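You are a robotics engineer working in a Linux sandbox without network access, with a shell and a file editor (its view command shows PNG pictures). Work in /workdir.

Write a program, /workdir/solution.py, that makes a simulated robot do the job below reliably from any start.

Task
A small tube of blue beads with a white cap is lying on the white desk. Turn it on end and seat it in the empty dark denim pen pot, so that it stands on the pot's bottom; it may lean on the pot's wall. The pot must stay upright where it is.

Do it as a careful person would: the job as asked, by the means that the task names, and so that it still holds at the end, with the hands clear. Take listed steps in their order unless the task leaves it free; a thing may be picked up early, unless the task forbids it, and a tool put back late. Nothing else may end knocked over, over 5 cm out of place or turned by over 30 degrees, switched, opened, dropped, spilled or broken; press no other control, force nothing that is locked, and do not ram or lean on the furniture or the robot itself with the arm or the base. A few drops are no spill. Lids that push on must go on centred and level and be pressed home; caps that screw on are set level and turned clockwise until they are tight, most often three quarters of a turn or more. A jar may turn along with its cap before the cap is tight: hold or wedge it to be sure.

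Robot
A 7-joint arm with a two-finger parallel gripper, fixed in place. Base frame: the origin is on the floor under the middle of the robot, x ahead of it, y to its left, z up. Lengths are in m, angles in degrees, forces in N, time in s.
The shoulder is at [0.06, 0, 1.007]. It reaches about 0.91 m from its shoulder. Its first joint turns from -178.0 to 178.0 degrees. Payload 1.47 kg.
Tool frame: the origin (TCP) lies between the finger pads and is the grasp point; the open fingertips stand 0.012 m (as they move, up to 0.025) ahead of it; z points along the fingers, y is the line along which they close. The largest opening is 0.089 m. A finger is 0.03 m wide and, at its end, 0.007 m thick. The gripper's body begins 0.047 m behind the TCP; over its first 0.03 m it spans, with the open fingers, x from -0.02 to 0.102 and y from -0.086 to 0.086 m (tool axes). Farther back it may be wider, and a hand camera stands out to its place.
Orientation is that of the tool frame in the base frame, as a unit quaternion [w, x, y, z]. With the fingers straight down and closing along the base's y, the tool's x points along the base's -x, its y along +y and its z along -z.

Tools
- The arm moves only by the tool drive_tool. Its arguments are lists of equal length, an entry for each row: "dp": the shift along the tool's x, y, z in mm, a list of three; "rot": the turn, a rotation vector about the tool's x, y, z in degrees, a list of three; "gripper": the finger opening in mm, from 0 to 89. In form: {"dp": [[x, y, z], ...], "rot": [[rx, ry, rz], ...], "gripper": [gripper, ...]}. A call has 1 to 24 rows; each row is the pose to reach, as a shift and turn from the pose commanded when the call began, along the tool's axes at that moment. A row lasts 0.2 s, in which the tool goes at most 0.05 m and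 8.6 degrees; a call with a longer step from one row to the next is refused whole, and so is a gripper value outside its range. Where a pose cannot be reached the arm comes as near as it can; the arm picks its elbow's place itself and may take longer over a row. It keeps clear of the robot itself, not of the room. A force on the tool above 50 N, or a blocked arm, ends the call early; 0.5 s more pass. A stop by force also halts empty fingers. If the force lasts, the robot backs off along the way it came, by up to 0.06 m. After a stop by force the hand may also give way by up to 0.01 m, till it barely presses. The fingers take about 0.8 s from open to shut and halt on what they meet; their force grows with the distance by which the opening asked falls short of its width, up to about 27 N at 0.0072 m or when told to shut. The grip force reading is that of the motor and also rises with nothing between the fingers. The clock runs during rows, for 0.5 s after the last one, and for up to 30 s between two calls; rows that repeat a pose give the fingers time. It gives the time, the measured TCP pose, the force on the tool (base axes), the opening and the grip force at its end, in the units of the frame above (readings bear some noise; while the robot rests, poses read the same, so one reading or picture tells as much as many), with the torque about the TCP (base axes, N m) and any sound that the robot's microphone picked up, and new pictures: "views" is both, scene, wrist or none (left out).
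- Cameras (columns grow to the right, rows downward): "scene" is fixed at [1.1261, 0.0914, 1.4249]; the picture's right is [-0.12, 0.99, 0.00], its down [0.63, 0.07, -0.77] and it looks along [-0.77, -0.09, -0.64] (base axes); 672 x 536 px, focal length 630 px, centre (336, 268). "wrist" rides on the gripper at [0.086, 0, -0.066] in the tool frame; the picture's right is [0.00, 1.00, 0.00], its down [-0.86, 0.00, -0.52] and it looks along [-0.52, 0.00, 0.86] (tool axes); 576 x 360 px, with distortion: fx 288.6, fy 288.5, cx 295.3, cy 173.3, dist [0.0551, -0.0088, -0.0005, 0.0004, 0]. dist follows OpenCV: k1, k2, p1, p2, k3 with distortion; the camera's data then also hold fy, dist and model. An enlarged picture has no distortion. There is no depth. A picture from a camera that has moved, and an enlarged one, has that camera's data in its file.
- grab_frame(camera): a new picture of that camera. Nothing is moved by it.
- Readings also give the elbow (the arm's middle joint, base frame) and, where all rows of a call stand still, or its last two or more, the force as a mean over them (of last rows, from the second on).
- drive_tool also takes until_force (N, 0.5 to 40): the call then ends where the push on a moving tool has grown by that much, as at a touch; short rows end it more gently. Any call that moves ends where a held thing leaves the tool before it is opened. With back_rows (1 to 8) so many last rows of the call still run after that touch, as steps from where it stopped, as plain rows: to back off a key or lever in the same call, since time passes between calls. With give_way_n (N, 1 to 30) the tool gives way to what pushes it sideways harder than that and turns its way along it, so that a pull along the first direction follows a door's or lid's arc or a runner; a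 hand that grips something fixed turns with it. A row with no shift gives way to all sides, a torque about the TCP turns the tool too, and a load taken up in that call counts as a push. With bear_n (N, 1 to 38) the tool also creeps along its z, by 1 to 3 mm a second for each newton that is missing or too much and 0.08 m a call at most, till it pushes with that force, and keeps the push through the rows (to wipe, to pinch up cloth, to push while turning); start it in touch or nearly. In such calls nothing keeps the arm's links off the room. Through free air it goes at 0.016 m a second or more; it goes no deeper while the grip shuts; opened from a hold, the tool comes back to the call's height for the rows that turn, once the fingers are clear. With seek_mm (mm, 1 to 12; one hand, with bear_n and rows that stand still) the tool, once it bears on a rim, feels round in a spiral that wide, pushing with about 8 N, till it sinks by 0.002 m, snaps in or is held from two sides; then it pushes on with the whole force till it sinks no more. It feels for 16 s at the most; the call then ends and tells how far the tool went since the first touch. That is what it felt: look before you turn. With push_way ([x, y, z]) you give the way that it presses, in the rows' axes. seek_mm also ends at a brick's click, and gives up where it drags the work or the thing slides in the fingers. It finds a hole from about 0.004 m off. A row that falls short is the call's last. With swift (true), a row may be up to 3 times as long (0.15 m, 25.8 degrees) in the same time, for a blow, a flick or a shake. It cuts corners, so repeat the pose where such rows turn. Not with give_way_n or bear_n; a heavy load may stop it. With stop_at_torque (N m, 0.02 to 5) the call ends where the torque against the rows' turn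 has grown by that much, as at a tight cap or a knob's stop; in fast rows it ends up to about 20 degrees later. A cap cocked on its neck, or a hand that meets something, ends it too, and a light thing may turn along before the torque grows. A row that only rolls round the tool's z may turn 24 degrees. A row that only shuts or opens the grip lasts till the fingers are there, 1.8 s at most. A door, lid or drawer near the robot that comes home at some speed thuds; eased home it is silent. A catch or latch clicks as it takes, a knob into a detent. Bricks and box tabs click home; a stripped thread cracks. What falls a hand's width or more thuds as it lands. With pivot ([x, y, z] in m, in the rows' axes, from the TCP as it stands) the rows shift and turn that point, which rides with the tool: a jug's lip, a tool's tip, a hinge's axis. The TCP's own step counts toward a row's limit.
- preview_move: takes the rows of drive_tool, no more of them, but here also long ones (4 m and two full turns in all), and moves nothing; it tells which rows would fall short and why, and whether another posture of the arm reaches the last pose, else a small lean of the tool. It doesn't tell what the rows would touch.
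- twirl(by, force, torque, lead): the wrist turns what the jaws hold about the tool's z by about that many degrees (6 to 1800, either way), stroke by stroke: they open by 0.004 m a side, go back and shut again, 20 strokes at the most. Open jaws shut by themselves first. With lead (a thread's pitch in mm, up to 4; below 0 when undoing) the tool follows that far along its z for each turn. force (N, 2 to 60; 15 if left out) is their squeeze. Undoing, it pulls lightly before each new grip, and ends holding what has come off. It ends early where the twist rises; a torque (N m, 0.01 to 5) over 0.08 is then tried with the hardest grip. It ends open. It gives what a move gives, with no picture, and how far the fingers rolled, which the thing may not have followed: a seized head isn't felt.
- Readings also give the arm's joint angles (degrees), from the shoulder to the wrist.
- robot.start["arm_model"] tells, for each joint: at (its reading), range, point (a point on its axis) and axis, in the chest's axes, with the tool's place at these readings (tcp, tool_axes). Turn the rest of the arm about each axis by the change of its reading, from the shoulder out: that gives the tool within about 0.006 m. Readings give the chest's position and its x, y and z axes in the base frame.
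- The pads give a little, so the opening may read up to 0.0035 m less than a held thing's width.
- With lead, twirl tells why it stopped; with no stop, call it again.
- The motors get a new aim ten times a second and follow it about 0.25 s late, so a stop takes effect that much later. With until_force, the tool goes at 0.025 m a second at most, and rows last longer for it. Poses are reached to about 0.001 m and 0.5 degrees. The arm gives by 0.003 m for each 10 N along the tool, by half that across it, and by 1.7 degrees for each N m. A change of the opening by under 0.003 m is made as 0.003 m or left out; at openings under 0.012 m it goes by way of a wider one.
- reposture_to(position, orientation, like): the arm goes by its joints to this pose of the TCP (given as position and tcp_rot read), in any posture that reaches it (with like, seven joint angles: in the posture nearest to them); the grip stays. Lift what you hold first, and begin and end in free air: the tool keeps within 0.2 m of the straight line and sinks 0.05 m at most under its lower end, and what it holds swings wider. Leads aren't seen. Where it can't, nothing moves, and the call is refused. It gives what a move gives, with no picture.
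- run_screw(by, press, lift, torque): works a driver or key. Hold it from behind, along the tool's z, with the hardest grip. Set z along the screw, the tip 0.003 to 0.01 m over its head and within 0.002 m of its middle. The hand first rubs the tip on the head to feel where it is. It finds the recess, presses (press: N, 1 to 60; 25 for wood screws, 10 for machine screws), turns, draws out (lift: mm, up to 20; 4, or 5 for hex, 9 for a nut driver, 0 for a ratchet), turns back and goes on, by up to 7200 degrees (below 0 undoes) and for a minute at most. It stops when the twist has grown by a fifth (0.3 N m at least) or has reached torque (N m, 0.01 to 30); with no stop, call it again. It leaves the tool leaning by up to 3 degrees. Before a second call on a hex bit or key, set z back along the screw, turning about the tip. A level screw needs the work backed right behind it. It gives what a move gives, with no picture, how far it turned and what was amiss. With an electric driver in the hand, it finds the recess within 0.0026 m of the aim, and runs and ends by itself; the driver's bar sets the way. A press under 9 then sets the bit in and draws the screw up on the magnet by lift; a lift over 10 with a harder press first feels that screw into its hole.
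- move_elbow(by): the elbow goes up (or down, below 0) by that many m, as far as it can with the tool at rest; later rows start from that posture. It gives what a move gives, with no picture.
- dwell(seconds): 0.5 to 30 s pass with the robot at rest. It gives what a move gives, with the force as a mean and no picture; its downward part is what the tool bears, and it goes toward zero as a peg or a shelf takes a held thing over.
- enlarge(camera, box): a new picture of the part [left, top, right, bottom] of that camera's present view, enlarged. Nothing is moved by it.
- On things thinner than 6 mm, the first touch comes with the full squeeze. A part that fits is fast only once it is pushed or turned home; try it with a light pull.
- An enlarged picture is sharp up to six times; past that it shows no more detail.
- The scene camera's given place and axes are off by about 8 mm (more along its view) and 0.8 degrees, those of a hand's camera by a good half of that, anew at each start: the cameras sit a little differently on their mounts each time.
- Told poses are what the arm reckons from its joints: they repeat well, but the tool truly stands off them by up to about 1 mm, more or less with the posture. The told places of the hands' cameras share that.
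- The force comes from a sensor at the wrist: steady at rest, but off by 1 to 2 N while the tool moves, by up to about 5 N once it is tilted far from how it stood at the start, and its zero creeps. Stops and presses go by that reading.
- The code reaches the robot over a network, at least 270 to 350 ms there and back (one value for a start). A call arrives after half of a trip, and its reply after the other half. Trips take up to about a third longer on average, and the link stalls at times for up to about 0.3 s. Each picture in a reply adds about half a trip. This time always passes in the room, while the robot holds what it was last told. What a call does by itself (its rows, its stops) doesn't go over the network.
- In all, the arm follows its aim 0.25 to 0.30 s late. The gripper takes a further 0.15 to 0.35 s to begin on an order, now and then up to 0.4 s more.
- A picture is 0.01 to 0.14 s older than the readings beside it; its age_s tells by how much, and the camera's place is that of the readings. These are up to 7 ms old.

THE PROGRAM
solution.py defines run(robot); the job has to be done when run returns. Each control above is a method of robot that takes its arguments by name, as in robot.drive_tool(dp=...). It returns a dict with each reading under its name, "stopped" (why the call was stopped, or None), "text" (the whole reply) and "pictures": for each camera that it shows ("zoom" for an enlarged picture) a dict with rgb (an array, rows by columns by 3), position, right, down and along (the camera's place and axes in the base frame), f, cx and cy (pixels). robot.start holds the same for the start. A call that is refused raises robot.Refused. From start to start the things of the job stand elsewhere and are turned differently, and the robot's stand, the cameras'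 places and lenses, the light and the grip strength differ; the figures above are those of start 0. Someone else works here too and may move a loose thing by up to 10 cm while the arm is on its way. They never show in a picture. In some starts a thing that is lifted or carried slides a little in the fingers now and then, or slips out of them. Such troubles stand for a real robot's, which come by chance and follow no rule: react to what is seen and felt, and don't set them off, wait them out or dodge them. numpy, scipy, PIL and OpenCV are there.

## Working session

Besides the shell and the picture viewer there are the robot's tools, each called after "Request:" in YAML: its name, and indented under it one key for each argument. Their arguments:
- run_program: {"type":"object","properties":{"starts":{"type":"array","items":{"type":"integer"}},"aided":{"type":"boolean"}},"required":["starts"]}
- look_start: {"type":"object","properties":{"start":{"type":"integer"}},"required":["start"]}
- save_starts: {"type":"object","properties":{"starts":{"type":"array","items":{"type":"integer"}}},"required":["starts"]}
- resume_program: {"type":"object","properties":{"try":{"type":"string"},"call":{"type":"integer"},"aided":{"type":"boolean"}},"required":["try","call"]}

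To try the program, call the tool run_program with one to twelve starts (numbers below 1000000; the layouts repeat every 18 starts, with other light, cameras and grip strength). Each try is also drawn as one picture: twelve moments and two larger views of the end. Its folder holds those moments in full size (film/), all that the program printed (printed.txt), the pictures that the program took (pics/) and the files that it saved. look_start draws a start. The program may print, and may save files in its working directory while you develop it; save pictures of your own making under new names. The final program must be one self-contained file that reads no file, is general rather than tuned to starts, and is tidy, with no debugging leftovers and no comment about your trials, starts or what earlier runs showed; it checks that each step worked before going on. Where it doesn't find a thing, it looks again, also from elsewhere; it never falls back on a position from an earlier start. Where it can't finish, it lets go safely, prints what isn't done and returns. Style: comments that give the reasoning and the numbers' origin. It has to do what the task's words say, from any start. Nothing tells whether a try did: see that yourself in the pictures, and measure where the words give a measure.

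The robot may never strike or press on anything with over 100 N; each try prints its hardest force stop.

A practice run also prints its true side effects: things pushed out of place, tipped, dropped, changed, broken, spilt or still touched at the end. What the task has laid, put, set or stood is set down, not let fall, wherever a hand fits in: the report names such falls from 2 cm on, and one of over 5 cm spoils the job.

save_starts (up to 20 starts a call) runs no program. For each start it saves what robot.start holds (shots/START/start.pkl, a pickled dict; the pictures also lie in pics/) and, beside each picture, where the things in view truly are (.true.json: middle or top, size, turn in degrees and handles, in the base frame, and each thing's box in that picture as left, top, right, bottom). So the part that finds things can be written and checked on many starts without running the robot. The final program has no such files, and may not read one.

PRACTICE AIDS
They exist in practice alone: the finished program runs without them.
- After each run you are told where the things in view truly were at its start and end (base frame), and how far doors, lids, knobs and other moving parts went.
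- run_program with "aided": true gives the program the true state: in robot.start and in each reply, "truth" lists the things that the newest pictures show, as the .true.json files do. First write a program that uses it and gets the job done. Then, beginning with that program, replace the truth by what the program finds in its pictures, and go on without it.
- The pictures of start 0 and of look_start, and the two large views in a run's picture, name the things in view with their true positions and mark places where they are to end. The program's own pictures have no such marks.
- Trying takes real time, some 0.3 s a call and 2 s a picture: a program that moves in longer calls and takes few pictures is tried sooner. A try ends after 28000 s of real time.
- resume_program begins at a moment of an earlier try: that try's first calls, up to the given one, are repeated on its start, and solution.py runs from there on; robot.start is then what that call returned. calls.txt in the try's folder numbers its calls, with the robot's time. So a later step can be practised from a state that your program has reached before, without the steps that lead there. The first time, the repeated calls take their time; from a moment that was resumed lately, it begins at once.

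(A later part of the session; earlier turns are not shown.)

View /workdir/pics/m.png

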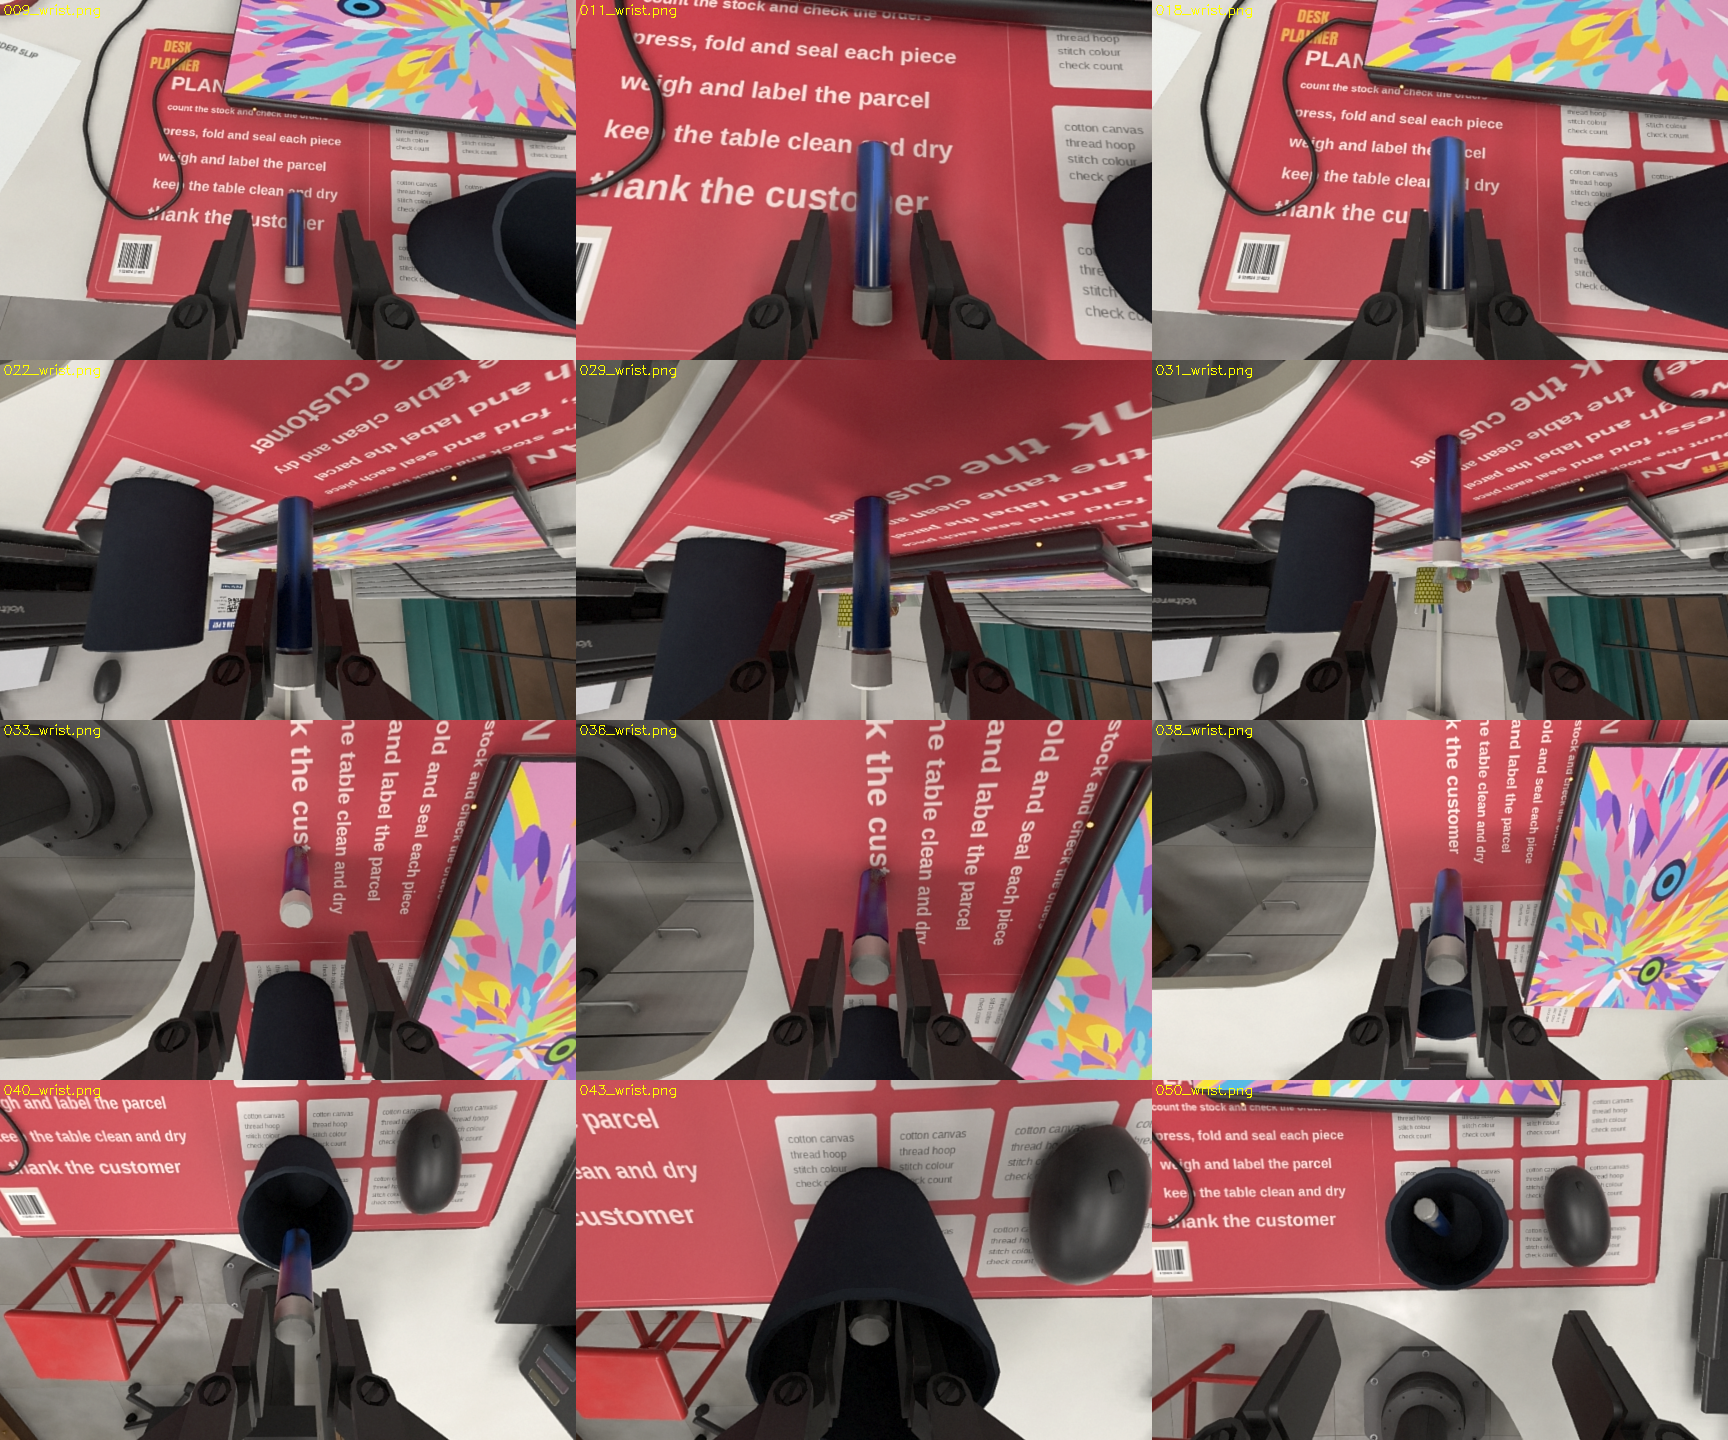

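```bash
cd /workdir; cat > dev/aided.py <<'EOF'
import itertools, pickle
import cv2
import numpy as np
from scipy.spatial.transform import Rotation

UP = np.array([0.0, 0.0, 1.0])
SHOULDER = np.array([0.06, 0.0, 1.007])
DESK = 0.742
TUBE_LEN, TUBE_R = 0.082, 0.008
POT_R, POT_H, POT_FLOOR = 0.042, 0.125, 0.005
TIP = 0.0255
CAM_POS = np.array([0.086, 0.0, -0.066])
CAM_ALONG = np.array([-0.5185, 0.0, 0.8551])
SLANT = 45.0

def heading(deg):
    a = np.radians(deg)
    return np.stack([np.cos(a), np.sin(a), 0 * a], axis=-1)
def azimuth(v): return np.degrees(np.arctan2(v[1], v[0]))
def wrap(deg): return (deg + 180.0) % 360.0 - 180.0
def outward(p): return azimuth(np.asarray(p) - SHOULDER)
def turn(axis, deg): return Rotation.from_rotvec(np.asarray(axis) * np.radians(deg)).as_matrix()
def at_height(p, z): return np.array([p[0], p[1], z])
def tool_frame(yaw, pitch=0.0, roll=0.0):
    h = heading(yaw)
    side = np.cross(h, UP)
    return turn(h, roll) @ turn(side, pitch) @ np.column_stack([h, side, -UP])
def swing_and_yaw(p, R):
    axis = np.cross(-UP, R[:, 2]); n = np.linalg.norm(axis)
    swing = axis / max(n, 1e-9) * np.arctan2(n, -R[2, 2])
    x = Rotation.from_rotvec(-swing).apply(R[:, 0].copy())
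    return swing, wrap(azimuth(x) - outward(p))
def stretch(p, R):
    v = p - 0.247 * R[:, 2] - SHOULDER
    along = v @ R[:, 2]
    return np.hypot(along, np.linalg.norm(v - along * R[:, 2]) - 0.076)
def reachable(p, R):
    return stretch(p, R) < 0.640 and abs(swing_and_yaw(p, R)[1]) < 152

def frustum(a, b, step=0.012):
    (z0, *r0), (z1, *r1) = a, b
    out = []
    for t in np.linspace(0, 1, int(abs(z1 - z0) / 1000 / step) + 2):
        x0, x1, y0, y1 = (1 - t) * np.array(r0) + t * np.array(r1)
        xs = np.linspace(x0, x1, int((x1 - x0) / 1000 / step) + 2); ys = np.linspace(y0, y1, int((y1 - y0) / 1000 / step) + 2)
        out += [(x, y, z0 + t * (z1 - z0)) for x in xs for y in ys if t in (0, 1) or x in (x0, x1) or y in (y0, y1)]
    return np.array(out) / 1000
def finger_points(o):
    h = o / 2
    one = np.vstack([frustum((25.5, -16, 16, h, h + 7), (-14, -16, 16, h, h + 7)), frustum((18, -8, 8, h + 7, h + 14), (-15, -8, 8, h + 7, h + 14))])
    return np.vstack([one, one * [1, -1, 1]])
def body_points(o):
    h = o / 2
    k = np.vstack([frustum((-15, -14, 14, h, h + 16), (-30, -10, 10, h, h + 30)), frustum((-30, -8, 8, h + 20, h + 30), (-39, -7, 7, h + 20, h + 51)), frustum((-39, -7, 7, 40, h + 51), (-70, -7, 7, 40, 53))])
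    return np.vstack([k, k * [1, -1, 1], frustum((-46, -22, 22, -52, 52), (-150, -38, 38, -50, 50)), frustum((-80, -58, -35, -17, 17), (-118, -58, -35, -17, 17)),
        frustum((-62, 72, 100, -15, 15), (-98, 72, 108, -15, 15)), frustum((-90, 70, 85, -6, 6), (-125, 30, 45, -6, 6)),
        frustum((-150, -45, 45, -45, 45), (-200, -45, 45, -45, 45), 0.02)])
def pot_gap(P, pot):
    side = np.hypot(P[:, 0] - pot[0], P[:, 1] - pot[1]) - POT_R
    over = P[:, 2] - pot[2] - POT_H
    return np.hypot(np.maximum(side, 0), np.maximum(over, 0)).min()

class Arm:
    def __init__(self, robot):
        self.robot, self.reading, self.grip = robot, robot.start, 89
        self.log = []
    p = property(lambda s: np.array(s.reading['position']))
    R = property(lambda s: Rotation.from_quat(np.roll(s.reading['tcp_rot'], -1)).as_matrix())
    def path(self, p, R, step):
        p0 = self.p
        (s0, y0), (s1, y1) = swing_and_yaw(p0, self.R), swing_and_yaw(p, R)
        if abs(y0) > 150:
            j7 = self.reading['joint angles'][6]
            y0 = -j7 + wrap(y0 + j7)
        if abs(wrap(y1 - y0)) < 15: y1 = y0 + wrap(y1 - y0)
        a0 = outward(p0); a1 = a0 + wrap(outward(p) - a0)
        dyaw = y1 + a1 - y0 - a0
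        n = int(max(1, np.ceil(np.linalg.norm(p - p0) / step), np.ceil(np.hypot(dyaw, np.degrees(np.linalg.norm(s1 - s0))) / 7.0)))
        return [(p0 + t * (p - p0), Rotation.from_rotvec(s0 + t * (s1 - s0)).as_matrix() @ tool_frame(y0 + a0 + t * dyaw)) for t in np.arange(1, n + 1) / n]
    def drive(self, poses, look=False, **kw):
        p0, R0 = self.p, self.R
        for i in range(0, len(poses), 20):
            ch = poses[i:i + 20]
            if look and i + 20 >= len(poses): kw['views'] = 'wrist'
            self.reading = self.robot.drive_tool(dp=[(1000 * R0.T @ (p - p0)).tolist() for p, _ in ch],
                rot=[Rotation.from_matrix(R0.T @ R).as_rotvec(degrees=True).tolist() for _, R in ch], gripper=[self.grip] * len(ch), **kw)
            if self.reading['stopped']:
                if 'until_force' not in kw: print('STOP', self.reading['stopped'])
                break
            p0, R0 = ch[-1]
        return self.reading['stopped']
    def go(self, p, R=None, step=0.035, look=False, **kw):
        R = self.R if R is None else R
        poses = self.path(p, R, step)
        s = self.drive(poses + poses[-1:] * (2 if look else 1), look, **kw)
        e = np.linalg.norm(self.p - p); ea = np.degrees(Rotation.from_matrix(R.T @ self.R).magnitude())
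        if (e > 0.003 or ea > 1.5) and not s: print('MISS %.4f %.1f' % (e, ea), np.round(p, 3), self.reading['joint angles'], self.reading['text'][-200:])
        return s
    def squeeze(self, mm, look=False):
        self.grip = mm
        self.drive([(self.p, self.R)], look)
    def touch(self, depth):
        p, R = self.p, self.R
        return self.drive([(p - 0.001 * k * UP, R) for k in range(1, int(round(depth * 1000)) + 1)], until_force=2.5)

def tube_truth(r):
    for t in r.get('truth') or []:
        if t['name'].startswith('tube'):
            el = np.radians(t['tilt'])
            return np.array(t['centre']), t['yaw'], t['tilt']
def pot_truth(r):
    for t in r.get('truth') or []:
        if t['name'].startswith('denim'): return at_height(t['centre'], DESK)

class Job:
    def __init__(self, robot):
        self.robot, self.arm = robot, Arm(robot)
        self.tube, self.pot = tube_truth(robot.start), pot_truth(robot.start)
        self.things = {}
        self.shots = []
        self.note('start', robot.start)
    def note(self, tag, r=None):
        r = r or self.arm.reading
        for t in r.get('truth') or []: self.things[t['name']] = t
        t, p = tube_truth(r), pot_truth(r)
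        if p is not None:
            if np.linalg.norm(p - self.pot) > 0.003: print('  POT MOVED', tag, np.round(p - self.pot, 3))
            self.pot = p
        if t is not None: self.tube = t
        a = self.arm
        print('%-9s t=%.1f open %.1f tube %s in hand %s' % (tag, a.reading['clock'], a.reading['opening'] * 1000, t, t and np.round(1000 * a.R.T @ (t[0] - a.p), 1)))
        if 'wrist' in r['pictures']:
            self.shots.append(dict(tag=tag, pic=r['pictures']['wrist'], p=a.p, R=a.R, opening=a.reading['opening'], tube=t, pot=p, clock=a.reading['clock']))
    def free(self, P):
        m = self.things['desk mat']
        def box(t, P):
            d = (P - t['centre']) @ turn(UP, t['yaw'])
            return np.abs(d[..., :2]) - np.array(t['size'][:2]) / 2
        f = -box(m, P).max(-1)
        for n in ('laptop', 'mouse'):
            if n in self.things: f = np.minimum(f, np.linalg.norm(np.maximum(box(self.things[n], P), 0), axis=-1))
        d = (P - m['centre']) @ turn(UP, m['yaw'])
        return np.minimum(f, np.maximum(d[..., 0] + 0.19, 0))
    def travel(self, p, R, hang=0.03, look=True):
        a = self.arm
        z = DESK + POT_H + 0.02 + hang
        if a.p[2] < z - 0.005: a.go(at_height(a.p, z))
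        a.go(at_height(p, max(z, p[2])), R, look=look)
    def survey(self):
        T = at_height((self.tube[0] + self.pot) / 2, DESK)
        o = outward(T); side = -np.sign(self.arm.reading['joint angles'][6])
        self.arm.grip = 89
        for rel, pitch, lean in ((100 * side, 25, 20), (0, 40, 0), (-100 * side, 25, 20)):
            R = turn(np.cross(heading(o), UP), lean) @ tool_frame(o + rel, pitch)
            p = T - R @ (CAM_POS + 0.33 * CAM_ALONG)
            self.travel(p, R); self.note('survey')
    def grasp_pose(self, c, yaw, flip, pitch, roll, s, o):
        R = tool_frame(yaw + (0 if flip else 180), pitch, roll)
        low = (finger_points(o) @ R.T)[:, 2].min()
        edge = R @ np.array([-0.014 * np.sign(pitch), 0, TIP - 0.006])
        g = c + heading(yaw) * (s - TUBE_LEN / 2)
        return at_height(g - edge, DESK - low), R
    def gap(self, p, R, pts):
        return pot_gap(p + pts @ R.T, self.pot)
    def plan_pick(self, c, yaw, direct_only=False):
        o = 34
        F, B = finger_points(o), body_points(o)
        H = np.vstack([F, B])
        best = None
        opts = [(0, SLANT, r, s) for r in (0, 7, -7) for s in (0.055, 0.062, 0.048)]
        nd = len(opts)
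        if not direct_only: opts += list(itertools.product((0, 1), (0, 15, -15, 30, 45), (0, 10, -10, 20, -20), (0.041, 0.026, 0.056)))
        for k, (flip, pitch, roll, s) in enumerate(opts):
            cost = (k >= nd) + 0.02 * abs(roll) + 0.004 * abs(pitch) * (k >= nd) + 3 * abs(s - (0.055 if k < nd else 0.041))
            if best and cost > best[0]: continue
            p, R = self.grasp_pose(c, yaw, flip, pitch, roll, s, o)
            if not (reachable(p, R) and reachable(at_height(p, DESK + POT_H + 0.05), R)): continue
            if (p + B @ R.T)[:, 2].min() < DESK + 0.03: continue
            gap = self.gap(p, R, H)
            if gap < 0.006: continue
            cost += 60 * max(0, 0.02 - gap)
            if best is None or cost < best[0]: best = (cost, k < nd, p, R, (flip, pitch, roll, s, round(gap, 3)))
        return best
    def places(self):
        g = np.arange(-0.25, 0.251, 0.01)
        P = self.pot + np.stack(np.meshgrid(g, g, [0]), -1).reshape(-1, 3)
        free, d = self.free(P), np.linalg.norm(P - self.pot, axis=1)
        r = np.linalg.norm((P - SHOULDER)[:, :2], axis=1)
        cost = 20 * np.maximum(0.06 - free, 0) + 2 * np.abs(d - 0.13) + 10 * np.maximum(r - 0.66, 0)
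        ok = (free > 0.02) & (d > 0.09)
        order = np.argsort(cost[ok])
        return P[ok][order], cost[ok][order]
    def plan_stand(self, foot):
        H = np.vstack([finger_points(40), body_points(40)])
        best = None
        for S, c0 in zip(*self.places()):
            if best and c0 > best[0]: break
            for rel in (135, -135, 120, -120, 148, -148, 100, -100):
                yaw = outward(S) + rel
                R = tool_frame(yaw, SLANT - 90); p = S - R @ foot
                R2 = tool_frame(yaw + 180); p2 = S + (TUBE_LEN + TIP - 0.009) * UP
                if not (reachable(p, R) and reachable(p + 0.15 * UP, R) and reachable(p2 + 0.14 * UP, R2)): continue
                gap = min(self.gap(p, R, H), self.gap(p2, R2, H))
                if gap < 0.01: continue
                cost = c0 + 30 * max(0, 0.03 - gap) + 0.003 * abs(abs(rel) - 135) + 0.001 * abs(rel - swing_and_yaw(self.arm.p, self.arm.R)[1])
                if best is None or cost < best[0]: best = (cost, p, R, S, rel, gap)
        return best
    def plan_lay(self, mid, flip, pitch):
        H = np.vstack([finger_points(34), body_points(34)])
        best = None
        for S, c0 in zip(*self.places()):
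            if best and c0 > best[0]: break
            for rel in (90, -90, 120, -120, 150, -150, 180):
                yaw = outward(S) + rel
                R = tool_frame(yaw + (0 if flip else 180), pitch); p = S + 0.009 * UP - R @ mid
                if not (reachable(p, R) and reachable(p + 0.15 * UP, R)): continue
                if self.free(S + np.outer([-0.041, 0.041], heading(yaw))).min() < 0.015: continue
                gap = self.gap(p, R, H)
                nxt = self.plan_pick(S, yaw, True)
                if gap < 0.012 or not nxt: continue
                cost = c0 + nxt[0] + 30 * max(0, 0.03 - gap) + 0.001 * abs(wrap(azimuth(R[:, 0]) - outward(S)) - swing_and_yaw(self.arm.p, self.arm.R)[1])
                if best is None or cost < best[0]: best = (cost, p, R, S, rel, gap)
        return best
    def lying(self):
        a = self.arm
        c, yaw = self.tube[0], self.tube[1] + 90
        plan = self.plan_pick(c, yaw)
        if not plan: print('NO PLAN'); return False
        _, direct, p, R, info = plan
        print('pick', direct, info)
        a.grip = 34
        self.travel(p, R); self.note('hover')
        if np.linalg.norm(self.tube[0] - c) > 0.003 or self.gap(p, R, body_points(34)) < 0.005: return True
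        a.go(p + 0.012 * UP, R, look=True); self.note('low')
        if np.linalg.norm(self.tube[0] - c) > 0.003: return True
        a.touch(0.02); print('touch err %.4f' % (a.p[2] - p[2]))
        a.go(a.p + 0.001 * UP, R)
        a.squeeze(0, True); self.note('closed')
        if a.reading['opening'] < 0.01: return True
        mid = a.R.T @ (c - a.p); mid[1] = 0; axis = a.R.T @ heading(yaw); axis[1] = 0
        a.go(at_height(a.p, DESK + POT_H + (0.085 if direct else 0.05)), R, look=True); self.note('lifted')
        if a.reading['opening'] < 0.01: return True
        plan = self.plan_stand(mid - axis * TUBE_LEN / 2) if direct else self.plan_lay(mid, info[0], info[1])
        if not plan: print('NO PLACE'); return False
        _, p, R, S, rel, gap = plan
        print('put', np.round(S, 3), rel, round(gap, 3))
        self.travel(p, R, 0.065 if direct else 0.03); self.note('over')
        if a.reading['opening'] < 0.01: return True
        a.go(p + 0.012 * UP, R, look=True); self.note('down')
        if a.reading['opening'] < 0.01: return True
        s = a.touch(0.02); print('put err %.4f' % (a.p[2] - p[2]), bool(s))
        a.squeeze(40 if direct else 34, True); self.note('released')
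        self.stand_yaw = azimuth(R[:, 0])
        if direct:
            a.go(a.p - 0.04 * a.R[:, 2], look=True); self.note('backed')
        return True
    def standing(self):
        a = self.arm
        c = self.tube[0]
        R = tool_frame(self.stand_yaw + 180); p = at_height(c, DESK + TUBE_LEN + TIP - 0.009)
        a.grip = 40
        self.travel(p, R); self.note('hover2')
        if np.linalg.norm(self.tube[0] - c) > 0.003: return True
        a.go(p + 0.025 * UP, R, look=True); self.note('low2')
        if np.linalg.norm(self.tube[0] - c) > 0.003: return True
        a.go(p, R, step=0.01)
        a.squeeze(0, True); self.note('closed2')
        w = a.reading['opening']
        if w < 0.01: return True
        foot = np.array([0, 0, a.p[2] - DESK])
        a.go(a.p + 0.14 * UP, R, look=True); self.note('lifted2')
        if a.reading['opening'] < 0.01: return True
        def pose(h):
            for lean in range(0, 25):
                R = tool_frame(outward(self.pot), lean); p = self.pot + h * UP - R @ foot
                if reachable(p, R): return p, R
        for _ in range(3):
            pot = self.pot
            a.go(*pose(0.14), look=True); self.note('overpot')
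            if a.reading['opening'] < 0.01: return True
            if np.linalg.norm(pot - self.pot) < 0.003: break
        a.go(*pose(0.07), look=True, step=0.02); self.note('inpot')
        a.go(*pose(0.018), look=True, step=0.02); self.note('deep')
        s = a.touch(0.018); print('seat TCP below rim %.4f' % (DESK + POT_H - a.p[2]), bool(s), a.reading['wrist_force'])
        a.squeeze(a.reading['opening'] * 1000 + 6, True); self.note('letgo')
        a.go(a.p + 0.07 * UP, step=0.015, look=True); self.note('out')
        R = tool_frame(outward(self.pot), 31)
        a.grip = 89
        self.travel(self.pot - R @ (CAM_POS + 0.30 * CAM_ALONG), R); self.note('end')
        return True

def run(robot):
    job = Job(robot)
    try:
        job.survey()
        for _ in range(8):
            job.note('loop', robot.grab_frame(camera='scene'))
            c, yaw, tilt = job.tube
            if np.linalg.norm((c - job.pot)[:2]) < 0.04: print('IN POT', tilt); break
            if not (job.standing() if abs(tilt - 90) < 10 else job.lying()): break
    finally:
        pickle.dump(job.shots, open('shots.pkl', 'wb'))
EOF
cp dev/aided.py solution.py
```

```text
(no output)
```

Request:
run_program:
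  starts: [1,2,10,16]
  aided: true

```text
start 1: the program ran to its end; ended at 116 s after 45 calls; force stops 0; side effects: none; picture: runs/005_start1/film.png
truly, at the start (base frame, m): tube of seed beads middle [0.527, 0.528, 0.751], turned 31.0 degrees; denim pen pot middle [0.513, 0.417, 0.805], turned -25.0 degrees
truly, at the end (base frame, m): tube of seed beads middle [0.514, 0.416, 0.787], turned -47.0 degrees; denim pen pot middle [0.513, 0.417, 0.805], turned -25.0 degrees; desk mat middle [0.594, 0.484, 0.741], turned -43.0 degrees; mouse middle [0.684, 0.301, 0.759], turned -30.0 degrees; laptop lid middle [0.707, 0.602, 0.767], turned to -0.0 degrees (shut 0.0, open 105.0); laptop middle [0.707, 0.601, 0.75], turned -47.0 degrees; laptop cord middle [0.469, 0.733, 0.747]; printer output tray middle [0.76, 0.095, 0.761], slid to 0.075 (shut 0.0, open 0.085)
truly, parts that move: laptop lid turns from 0 (shut) to 105 (open) degrees: -0 at the start, -0 to -0 on the way, -0 at the end; extension board switch turns from -7 (shut) to 7 (open) degrees: 7 at the start, 7 to 7 on the way, 7 at the end; printer output tray slides from 0 (shut) to 85 (open) mm: 75 at the start, 75 to 75 on the way, 75 at the end
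]
down      t=37.2 open 16.1 tube (array([0.452, 0.517, 0.765]), 53.0, 1) in hand [-0.7  0.1 22.7]
put err -0.0008 True
released  t=43.0 open 34.1 tube (array([0.453, 0.517, 0.751]), 53.0, 0) in hand [-0.9 -0.1 23.9]
loop      t=43.0 open 34.1 tube (array([0.453, 0.517, 0.751]), 53.0, 0) in hand [-0.9 -0.1 23.9]
pick True (0, 45.0, 0, 0.055, np.float64(0.057))
hover     t=53.2 open 34.1 tube (array([0.453, 0.517, 0.751]), 53.0, 0) in hand [-104.6   -0.8  129. ]
low       t=55.4 open 34.1 tube (array([0.453, 0.517, 0.751]), 53.0, 0) in hand [-10.4   0.9  36. ]
touch err -0.0012
closed    t=62.6 open 16.1 tube (array([0.453, 0.518, 0.752]), 53.0, 1) in hand [-1.5  0.  26. ]
lifted    t=65.2 open 16.1 tube (array([0.452, 0.518, 0.933]), 53.0, 1) in hand [-1.9  0.  25.3]
put [0.603 0.357 0.742] -100 0.033
over      t=69.5 open 16.1 tube (array([0.604, 0.357, 0.935]), 23.0, 90) in hand [-2.6 -0.5 25.7]
down      t=71.7 open 16.1 tube (array([0.603, 0.357, 0.796]), 23.0, 90) in hand [-2.6 -0.1 25.7]
put err -0.0011 True
released  t=77.6 open 40.1 tube (array([0.603, 0.357, 0.783]), 23.0, 90) in hand [-2.6  0.4 26.2]
backed    t=79.3 open 40.1 tube (array([0.603, 0.357, 0.783]), 23.0, 90) in hand [-2.2 -0.4 66. ]
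loop      t=79.3 open 40.1 tube (array([0.603, 0.357, 0.783]), 23.0, 90) in hand [-2.2 -0.4 66. ]
hover2    t=89.2 open 40.1 tube (array([0.603, 0.357, 0.783]), 23.0, 90) in hand [ 1.000e-01 -1.000e+00  1.341e+02]
low2      t=91.0 open 40.1 tube (array([0.603, 0.357, 0.783]), 23.0, 90) in hand [ 0.4  0.6 82.4]
closed2   t=94.4 open 16.1 tube (array([0.603, 0.357, 0.783]), 23.0, 90) in hand [-0.8  0.3 57.9]
lifted2   t=96.6 open 16.1 tube (array([0.603, 0.356, 0.923]), 22.0, 90) in hand [-1.4  0.2 57.5]
overpot   t=100.2 open 16.1 tube (array([0.513, 0.415, 0.923]), -48.0, 90) in hand [-1.   0.9 57.9]
inpot     t=102.4 open 16.1 tube (array([0.513, 0.416, 0.854]), -48.0, 90) in hand [-0.8  1.  57. ]
deep      t=104.4 open 16.1 tube (array([0.513, 0.415, 0.801]), -48.0, 90) in hand [-1.3  1.  57.8]
seat TCP below rim 0.0222 True [0.2, 0.0, 0.3]
letgo     t=110.7 open 22.1 tube (array([0.514, 0.416, 0.787]), -47.0, 90) in hand [ 0.1  1.5 57.8]
out       t=113.1 open 22.1 tube (array([0.514, 0.416, 0.787]), -47.0, 90) in hand [  0.7   1.5 127.2]
end       t=115.5 open 88.8 tube (array([0.514, 0.416, 0.787]), -47.0, 90) in hand [-47.8   1.1 152. ]
loop      t=115.5 open 88.8 tube (array([0.514, 0.416, 0.787]), -47.0, 90) in hand [-47.8   1.1 152. ]
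IN POT 90

start 2: the program ran to its end; ended at 78 s after 31 calls; force stops 0; side effects: none; picture: runs/005_start2/film.png
truly, at the start (base frame, m): tube of seed beads middle [0.506, 0.557, 0.751], turned 70.0 degrees; denim pen pot middle [0.593, 0.446, 0.805], turned 40.0 degrees
truly, at the end (base frame, m): tube of seed beads middle [0.594, 0.445, 0.787], turned -50.0 degrees; denim pen pot middle [0.593, 0.446, 0.805], turned 40.0 degrees; desk mat middle [0.594, 0.484, 0.741], turned -44.0 degrees; mouse middle [0.684, 0.301, 0.759], turned -30.0 degrees; laptop lid middle [0.707, 0.601, 0.767], turned to -0.0 degrees (shut 0.0, open 105.0); laptop middle [0.707, 0.601, 0.75], turned -47.0 degrees; laptop cord middle [0.47, 0.733, 0.747]; printer output tray middle [0.76, 0.095, 0.761], slid to 0.075 (shut 0.0, open 0.085)
truly, parts that move: laptop lid turns from 0 (shut) to 105 (open) degrees: -0 at the start, -0 to -0 on the way, -0 at the end; extension board switch turns from -7 (shut) to 7 (open) degrees: 7 at the start, 7 to 7 on the way, 7 at the end; stapler arm turns from 0 (shut) to 7 (open) degrees: -0 at the start, -0 to -0 on the way, -0 at the end; printer power key slides from 0 (shut) to 3 (open) mm: -0 at the start, -0 to -0 on the way, -0 at the end; printer output tray slides from 0 (shut) to 85 (open) mm: 75 at the start, 75 to 75 on the way, 75 at the end
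, 70.0, 0) in hand [-21.7  24.8 239.9]
survey    t=7.5 open 88.8 tube (array([0.506, 0.557, 0.751]), 70.0, 0) in hand [-73.3 -68.5 215.5]
survey    t=12.2 open 88.8 tube (array([0.506, 0.557, 0.751]), 70.0, 0) in hand [-146.5    0.9  181. ]
loop      t=12.2 open 88.8 tube (array([0.506, 0.557, 0.751]), 70.0, 0) in hand [-146.5    0.9  181. ]
pick True (0, 45.0, 0, 0.055, np.float64(0.077))
hover     t=15.5 open 34.4 tube (array([0.506, 0.557, 0.751]), 70.0, 0) in hand [-105.1   -1.5  129.6]
low       t=17.7 open 34.4 tube (array([0.506, 0.557, 0.751]), 70.0, 0) in hand [-10.2   0.8  36.1]
touch err -0.0010
closed    t=25.0 open 16.0 tube (array([0.505, 0.558, 0.751]), 70.0, 0) in hand [-2.2 -0.2 26.1]
lifted    t=27.6 open 16.0 tube (array([0.506, 0.558, 0.932]), 70.0, 0) in hand [-1.4 -0.5 26.5]
put [0.453 0.526 0.742] -135 0.031
over      t=32.2 open 16.0 tube (array([0.453, 0.526, 0.935]), 9.0, 90) in hand [-1.7 -0.  26.3]
down      t=34.4 open 16.0 tube (array([0.453, 0.527, 0.796]), 9.0, 90) in hand [-2.4  0.1 26.8]
put err -0.0008 True
released  t=39.8 open 40.0 tube (array([0.454, 0.527, 0.783]), 9.0, 90) in hand [-2.1 -0.3 26.7]
backed    t=41.6 open 40.0 tube (array([0.454, 0.527, 0.783]), 9.0, 90) in hand [-3.  -0.8 66.7]
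loop      t=41.6 open 40.0 tube (array([0.454, 0.527, 0.783]), 9.0, 90) in hand [-3.  -0.8 66.7]
hover2    t=51.6 open 40.0 tube (array([0.454, 0.527, 0.783]), 9.0, 90) in hand [ -0.3  -1.1 134.5]
low2      t=53.4 open 40.0 tube (array([0.454, 0.527, 0.783]), 9.0, 90) in hand [-0.5  0.2 82. ]
closed2   t=56.9 open 16.0 tube (array([0.453, 0.527, 0.783]), 9.0, 90) in hand [ 0.5  0.2 57.9]
lifted2   t=59.1 open 16.0 tube (array([0.453, 0.527, 0.923]), 9.0, 90) in hand [ 0.5  0.1 57.8]
overpot   t=62.4 open 16.0 tube (array([0.592, 0.444, 0.924]), -49.0, 93) in hand [ 0.3  0.6 57.2]
inpot     t=64.6 open 16.0 tube (array([0.593, 0.447, 0.854]), -49.0, 90) in hand [ 0.3  0.2 57.3]
deep      t=66.7 open 16.0 tube (array([0.594, 0.446, 0.801]), -50.0, 90) in hand [ 0.7  0.1 57.4]
seat TCP below rim 0.0221 True [0.2, -0.2, 0.5]
letgo     t=72.5 open 22.0 tube (array([0.594, 0.445, 0.787]), -50.0, 90) in hand [-0.1  0.2 57.8]
out       t=74.9 open 22.0 tube (array([0.594, 0.445, 0.787]), -50.0, 90) in hand [  0.2   0.  127.8]
end       t=77.3 open 88.4 tube (array([0.594, 0.445, 0.787]), -50.0, 90) in hand [-46.4   2.  151.9]
loop      t=77.3 open 88.4 tube (array([0.594, 0.445, 0.787]), -50.0, 90) in hand [-46.4   2.  151.9]
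IN POT 90

start 10: the program ran to its end; ended at 121 s after 48 calls; force stops 0; side effects: none; picture: runs/005_start10/film.png
truly, at the start (base frame, m): tube of seed beads middle [0.493, 0.465, 0.751], turned -53.0 degrees; denim pen pot middle [0.565, 0.364, 0.805], turned 63.0 degrees
truly, at the end (base frame, m): tube of seed beads middle [0.567, 0.365, 0.787], turned -54.0 degrees; denim pen pot middle [0.565, 0.364, 0.805], turned 63.0 degrees; mouse middle [0.684, 0.301, 0.759], turned -30.0 degrees; desk mat middle [0.594, 0.484, 0.741], turned -43.0 degrees; laptop lid middle [0.707, 0.602, 0.767], turned to -0.0 degrees (shut 0.0, open 105.0); laptop middle [0.707, 0.601, 0.75], turned -47.0 degrees; printer output tray middle [0.76, 0.095, 0.761], slid to 0.075 (shut 0.0, open 0.085); laptop cord middle [0.469, 0.733, 0.747]
truly, parts that move: laptop lid turns from 0 (shut) to 105 (open) degrees: -0 at the start, -0 to -0 on the way, -0 at the end; printer output tray slides from 0 (shut) to 85 (open) mm: 75 at the start, 75 to 75 on the way, 75 at the end; stapler arm turns from 0 (shut) to 7 (open) degrees: -0 at the start, -0 to -0 on the way, -0 at the end
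    t=43.5 open 17.2 tube (array([0.505, 0.483, 0.762]), 50.0, 10) in hand [-31.2  -0.8  21.1]
put err 0.0026 True
released  t=48.5 open 33.6 tube (array([0.505, 0.482, 0.751]), 48.0, 0) in hand [-32.   -1.3  22.9]
loop      t=48.5 open 33.6 tube (array([0.505, 0.482, 0.751]), 48.0, 0) in hand [-32.   -1.3  22.9]
pick True (0, 45.0, 0, 0.055, np.float64(0.073))
hover     t=58.9 open 33.6 tube (array([0.505, 0.482, 0.751]), 48.0, 0) in hand [-104.9   -1.1  128.7]
low       t=61.1 open 33.6 tube (array([0.505, 0.482, 0.751]), 48.0, 0) in hand [-9.9 -0.4 35.9]
touch err -0.0014
closed    t=68.6 open 16.0 tube (array([0.505, 0.483, 0.751]), 48.0, 0) in hand [-1.9 -0.3 26.4]
lifted    t=71.2 open 16.0 tube (array([0.505, 0.483, 0.932]), 48.0, 1) in hand [-1.9 -0.4 26.4]
put [0.455 0.494 0.742] -148 0.031
over      t=75.6 open 16.0 tube (array([0.456, 0.493, 0.934]), -6.0, 90) in hand [-1.3 -1.1 26. ]
down      t=77.8 open 16.0 tube (array([0.456, 0.494, 0.796]), -6.0, 90) in hand [-1.8 -0.9 26.1]
put err -0.0003 True
released  t=83.3 open 40.0 tube (array([0.456, 0.493, 0.783]), -6.0, 90) in hand [-1.1 -0.9 26.1]
backed    t=85.1 open 40.0 tube (array([0.456, 0.493, 0.783]), -6.0, 90) in hand [-0.6 -1.  66.2]
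loop      t=85.1 open 40.0 tube (array([0.456, 0.493, 0.783]), -6.0, 90) in hand [-0.6 -1.  66.2]
hover2    t=95.0 open 40.0 tube (array([0.456, 0.493, 0.783]), -6.0, 90) in hand [ 4.000e-01 -1.000e-01  1.342e+02]
low2      t=96.8 open 40.0 tube (array([0.456, 0.493, 0.783]), -6.0, 90) in hand [-0.1  0.1 82.1]
closed2   t=100.4 open 16.0 tube (array([0.457, 0.493, 0.783]), -6.0, 90) in hand [ 0.4  0.7 57.3]
lifted2   t=102.7 open 16.0 tube (array([0.456, 0.493, 0.924]), -6.0, 90) in hand [ 0.   0.  56.7]
overpot   t=105.5 open 16.0 tube (array([0.566, 0.364, 0.923]), -54.0, 90) in hand [ 0.3  0.6 56.7]
inpot     t=107.8 open 16.0 tube (array([0.565, 0.364, 0.853]), -54.0, 90) in hand [ 0.7  0.2 56.9]
deep      t=109.9 open 16.0 tube (array([0.567, 0.364, 0.802]), -54.0, 90) in hand [ 1.   0.9 56.4]
seat TCP below rim 0.0229 True [0.2, 0.1, 0.3]
letgo     t=115.8 open 22.0 tube (array([0.567, 0.365, 0.787]), -54.0, 90) in hand [ 1.3  0.3 57.2]
out       t=118.2 open 22.0 tube (array([0.567, 0.365, 0.787]), -54.0, 90) in hand [  1.5   0.9 127.3]
end       t=120.6 open 88.4 tube (array([0.567, 0.365, 0.787]), -54.0, 90) in hand [-43.1   0.  153.3]
loop      t=120.6 open 88.4 tube (array([0.567, 0.365, 0.787]), -54.0, 90) in hand [-43.1   0.  153.3]
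IN POT 90

start 16: the program ran to its end; ended at 115 s after 45 calls; force stops 0; side effects: none; picture: runs/005_start16/film.png
truly, at the start (base frame, m): tube of seed beads middle [0.412, 0.431, 0.751], turned -126.0 degrees; denim pen pot middle [0.503, 0.458, 0.805], turned -47.0 degrees; desk mat middle [0.559, 0.448, 0.741], turned -43.0 degrees; mouse middle [0.649, 0.266, 0.759], turned -30.0 degrees
truly, at the end (base frame, m): tube of seed beads middle [0.503, 0.457, 0.787], turned -44.0 degrees; denim pen pot middle [0.503, 0.457, 0.805], turned -47.0 degrees; desk mat middle [0.559, 0.448, 0.741], turned -43.0 degrees; laptop lid middle [0.672, 0.566, 0.767], turned to -0.0 degrees (shut 0.0, open 105.0); mouse middle [0.649, 0.266, 0.759], turned -30.0 degrees; laptop middle [0.672, 0.566, 0.75], turned -47.0 degrees; laptop cord middle [0.434, 0.698, 0.747]
truly, parts that move: laptop lid turns from 0 (shut) to 105 (open) degrees: -0 at the start, -0 to -0 on the way, -0 at the end; printer output tray slides from 0 (shut) to 85 (open) mm: 75 at the start, 75 to 75 on the way, 75 at the end; printer power key slides from 0 (shut) to 3 (open) mm: -0 at the start, -0 to -0 on the way, -0 at the end; printer copy key slides from 0 (shut) to 3 (open) mm: -0 at the start, -0 to -0 on the way, -0 at the end; printer cleaning key slides from 0 (shut) to 3 (open) mm: -0 at the start, -0 to -0 on the way, -0 at the end; scanner lid turns from 0 (shut) to 70 (open) degrees: -0 at the start, -0 to -0 on the way, -0 at the end
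]
down      t=38.0 open 15.8 tube (array([0.541, 0.309, 0.762]), 63.0, 0) in hand [ 1.2 -0.7 27.5]
put err 0.0014 True
released  t=43.3 open 34.0 tube (array([0.541, 0.309, 0.751]), 63.0, 0) in hand [ 0.7 -0.5 27.2]
loop      t=43.3 open 34.0 tube (array([0.541, 0.309, 0.751]), 63.0, 0) in hand [ 0.7 -0.5 27.2]
pick True (0, 45.0, 0, 0.055, np.float64(0.022))
hover     t=53.9 open 34.0 tube (array([0.541, 0.309, 0.751]), 63.0, 0) in hand [-1.054e+02 -1.000e-01  1.306e+02]
low       t=56.1 open 34.0 tube (array([0.541, 0.309, 0.751]), 63.0, 0) in hand [-9.5 -0.7 34.4]
touch err -0.0003
closed    t=62.8 open 15.8 tube (array([0.541, 0.309, 0.751]), 63.0, 0) in hand [-2.2 -0.8 27.1]
lifted    t=65.5 open 15.8 tube (array([0.541, 0.309, 0.932]), 63.0, 0) in hand [-2.  -1.2 27. ]
put [0.553 0.337 0.742] -135 0.039
over      t=70.0 open 15.8 tube (array([0.553, 0.337, 0.934]), -10.0, 90) in hand [-1.5  0.2 27.2]
down      t=72.3 open 15.8 tube (array([0.553, 0.337, 0.794]), -11.0, 90) in hand [-2.7  0.5 27.5]
put err 0.0010 True
released  t=77.3 open 39.9 tube (array([0.553, 0.337, 0.783]), -11.0, 90) in hand [-2.   0.5 28.2]
backed    t=79.1 open 39.9 tube (array([0.553, 0.337, 0.783]), -11.0, 90) in hand [-1.9  0.1 68.3]
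loop      t=79.1 open 39.9 tube (array([0.553, 0.337, 0.783]), -11.0, 90) in hand [-1.9  0.1 68.3]
hover2    t=89.0 open 39.9 tube (array([0.553, 0.337, 0.783]), -11.0, 90) in hand [ -1.2  -0.  134.6]
low2      t=90.9 open 39.9 tube (array([0.553, 0.337, 0.783]), -11.0, 90) in hand [ 0.9 -0.2 82.5]
closed2   t=94.3 open 15.8 tube (array([0.553, 0.337, 0.784]), -11.0, 90) in hand [-0.  -0.2 56.2]
lifted2   t=96.6 open 15.8 tube (array([0.554, 0.337, 0.924]), -11.0, 90) in hand [-0.1  0.8 56.3]
overpot   t=99.0 open 15.8 tube (array([0.504, 0.457, 0.923]), -44.0, 90) in hand [ 0.1  0.5 56.6]
inpot     t=101.3 open 15.8 tube (array([0.502, 0.457, 0.854]), -44.0, 90) in hand [-0.2 -0.3 56.9]
deep      t=103.3 open 15.8 tube (array([0.503, 0.457, 0.801]), -44.0, 90) in hand [-0.1 -0.1 56.3]
seat TCP below rim 0.0228 True [0.0, 0.1, 0.4]
letgo     t=109.3 open 22.1 tube (array([0.503, 0.457, 0.787]), -44.0, 90) in hand [-0.1 -0.8 57.5]
out       t=111.7 open 22.1 tube (array([0.503, 0.457, 0.787]), -44.0, 90) in hand [  0.7  -1.  126.9]
end       t=114.2 open 88.8 tube (array([0.503, 0.457, 0.787]), -44.0, 90) in hand [-46.6   0.7 151.4]
loop      t=114.2 open 88.8 tube (array([0.503, 0.457, 0.787]), -44.0, 90) in hand [-46.6   0.7 151.4]
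IN POT 90
```

```bash
cd /workdir; grep -v survey runs/005_start10/printed.txt | head -14; grep -h -e pick -e MISS -e STOP -e MOVED runs/005_*/printed.txt; 
python3 - <<'EOF'
s=open('dev/aided.py').read()
s=s.replace("UP = np.array", "LOG = open('log.txt', 'w')\n_print = print\ndef print(*a): _print(*a, file=LOG, flush=True)\nUP = np.array",1)
s=s.replace("t, t and np.round(1000 * a.R.T @ (t[0] - a.p), 1)))","t and (t[0].tolist(), t[1], t[2]), t and np.round(1000 * a.R.T @ (t[0] - a.p)).astype(int).tolist()))")
open('dev/aided.py','w').write(s)
EOF
cp dev/aided.py solution.py
```

```text
start     t=0.0 open 88.8 tube (array([0.493, 0.465, 0.751]), -53.0, 0) in hand [-327.8   17.8  432.8]
loop      t=12.8 open 88.8 tube (array([0.493, 0.465, 0.751]), -53.0, 0) in hand [-138.3    0.8  184.3]
pick False (1, 0, -10, 0.041, np.float64(0.025))
hover     t=17.8 open 34.4 tube (array([0.493, 0.465, 0.751]), -53.0, 0) in hand [ -0.8 -26.6 164.5]
low       t=20.0 open 34.4 tube (array([0.578, 0.451, 0.751]), -55.0, 0) in hand [60.  58.7 43. ]
loop      t=20.0 open 34.4 tube (array([0.578, 0.451, 0.751]), -55.0, 0) in hand [60.  58.7 43. ]
pick False (1, 15, -20, 0.056, np.float64(0.018))
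hover     t=24.4 open 34.4 tube (array([0.578, 0.451, 0.751]), -55.0, 0) in hand [-62.5 -49.4 147.3]
low       t=26.6 open 34.4 tube (array([0.578, 0.451, 0.751]), -55.0, 0) in hand [-32.7  -5.7  30.6]
touch err -0.0016
closed    t=33.8 open 18.0 tube (array([0.58 , 0.449, 0.752]), -53.0, 5) in hand [-30.    0.9  20.9]
lifted    t=36.0 open 17.2 tube (array([0.58 , 0.448, 0.889]), -53.0, 9) in hand [-30.5   0.5  21.1]
put [0.505 0.484 0.742] 90 0.03
over      t=41.3 open 17.2 tube (array([0.505, 0.484, 0.888]), 50.0, 10) in hand [-31.3  -0.3  21.8]
pick False (1, -15, -10, 0.056, np.float64(0.025))
pick True (0, 45.0, 0, 0.055, np.float64(0.057))
pick False (1, 0, -10, 0.041, np.float64(0.025))
pick False (1, 15, -20, 0.056, np.float64(0.018))
pick True (0, 45.0, 0, 0.055, np.float64(0.073))
pick False (1, 30, 0, 0.026, np.float64(0.022))
pick True (0, 45.0, 0, 0.055, np.float64(0.022))
pick True (0, 45.0, 0, 0.055, np.float64(0.077))
```

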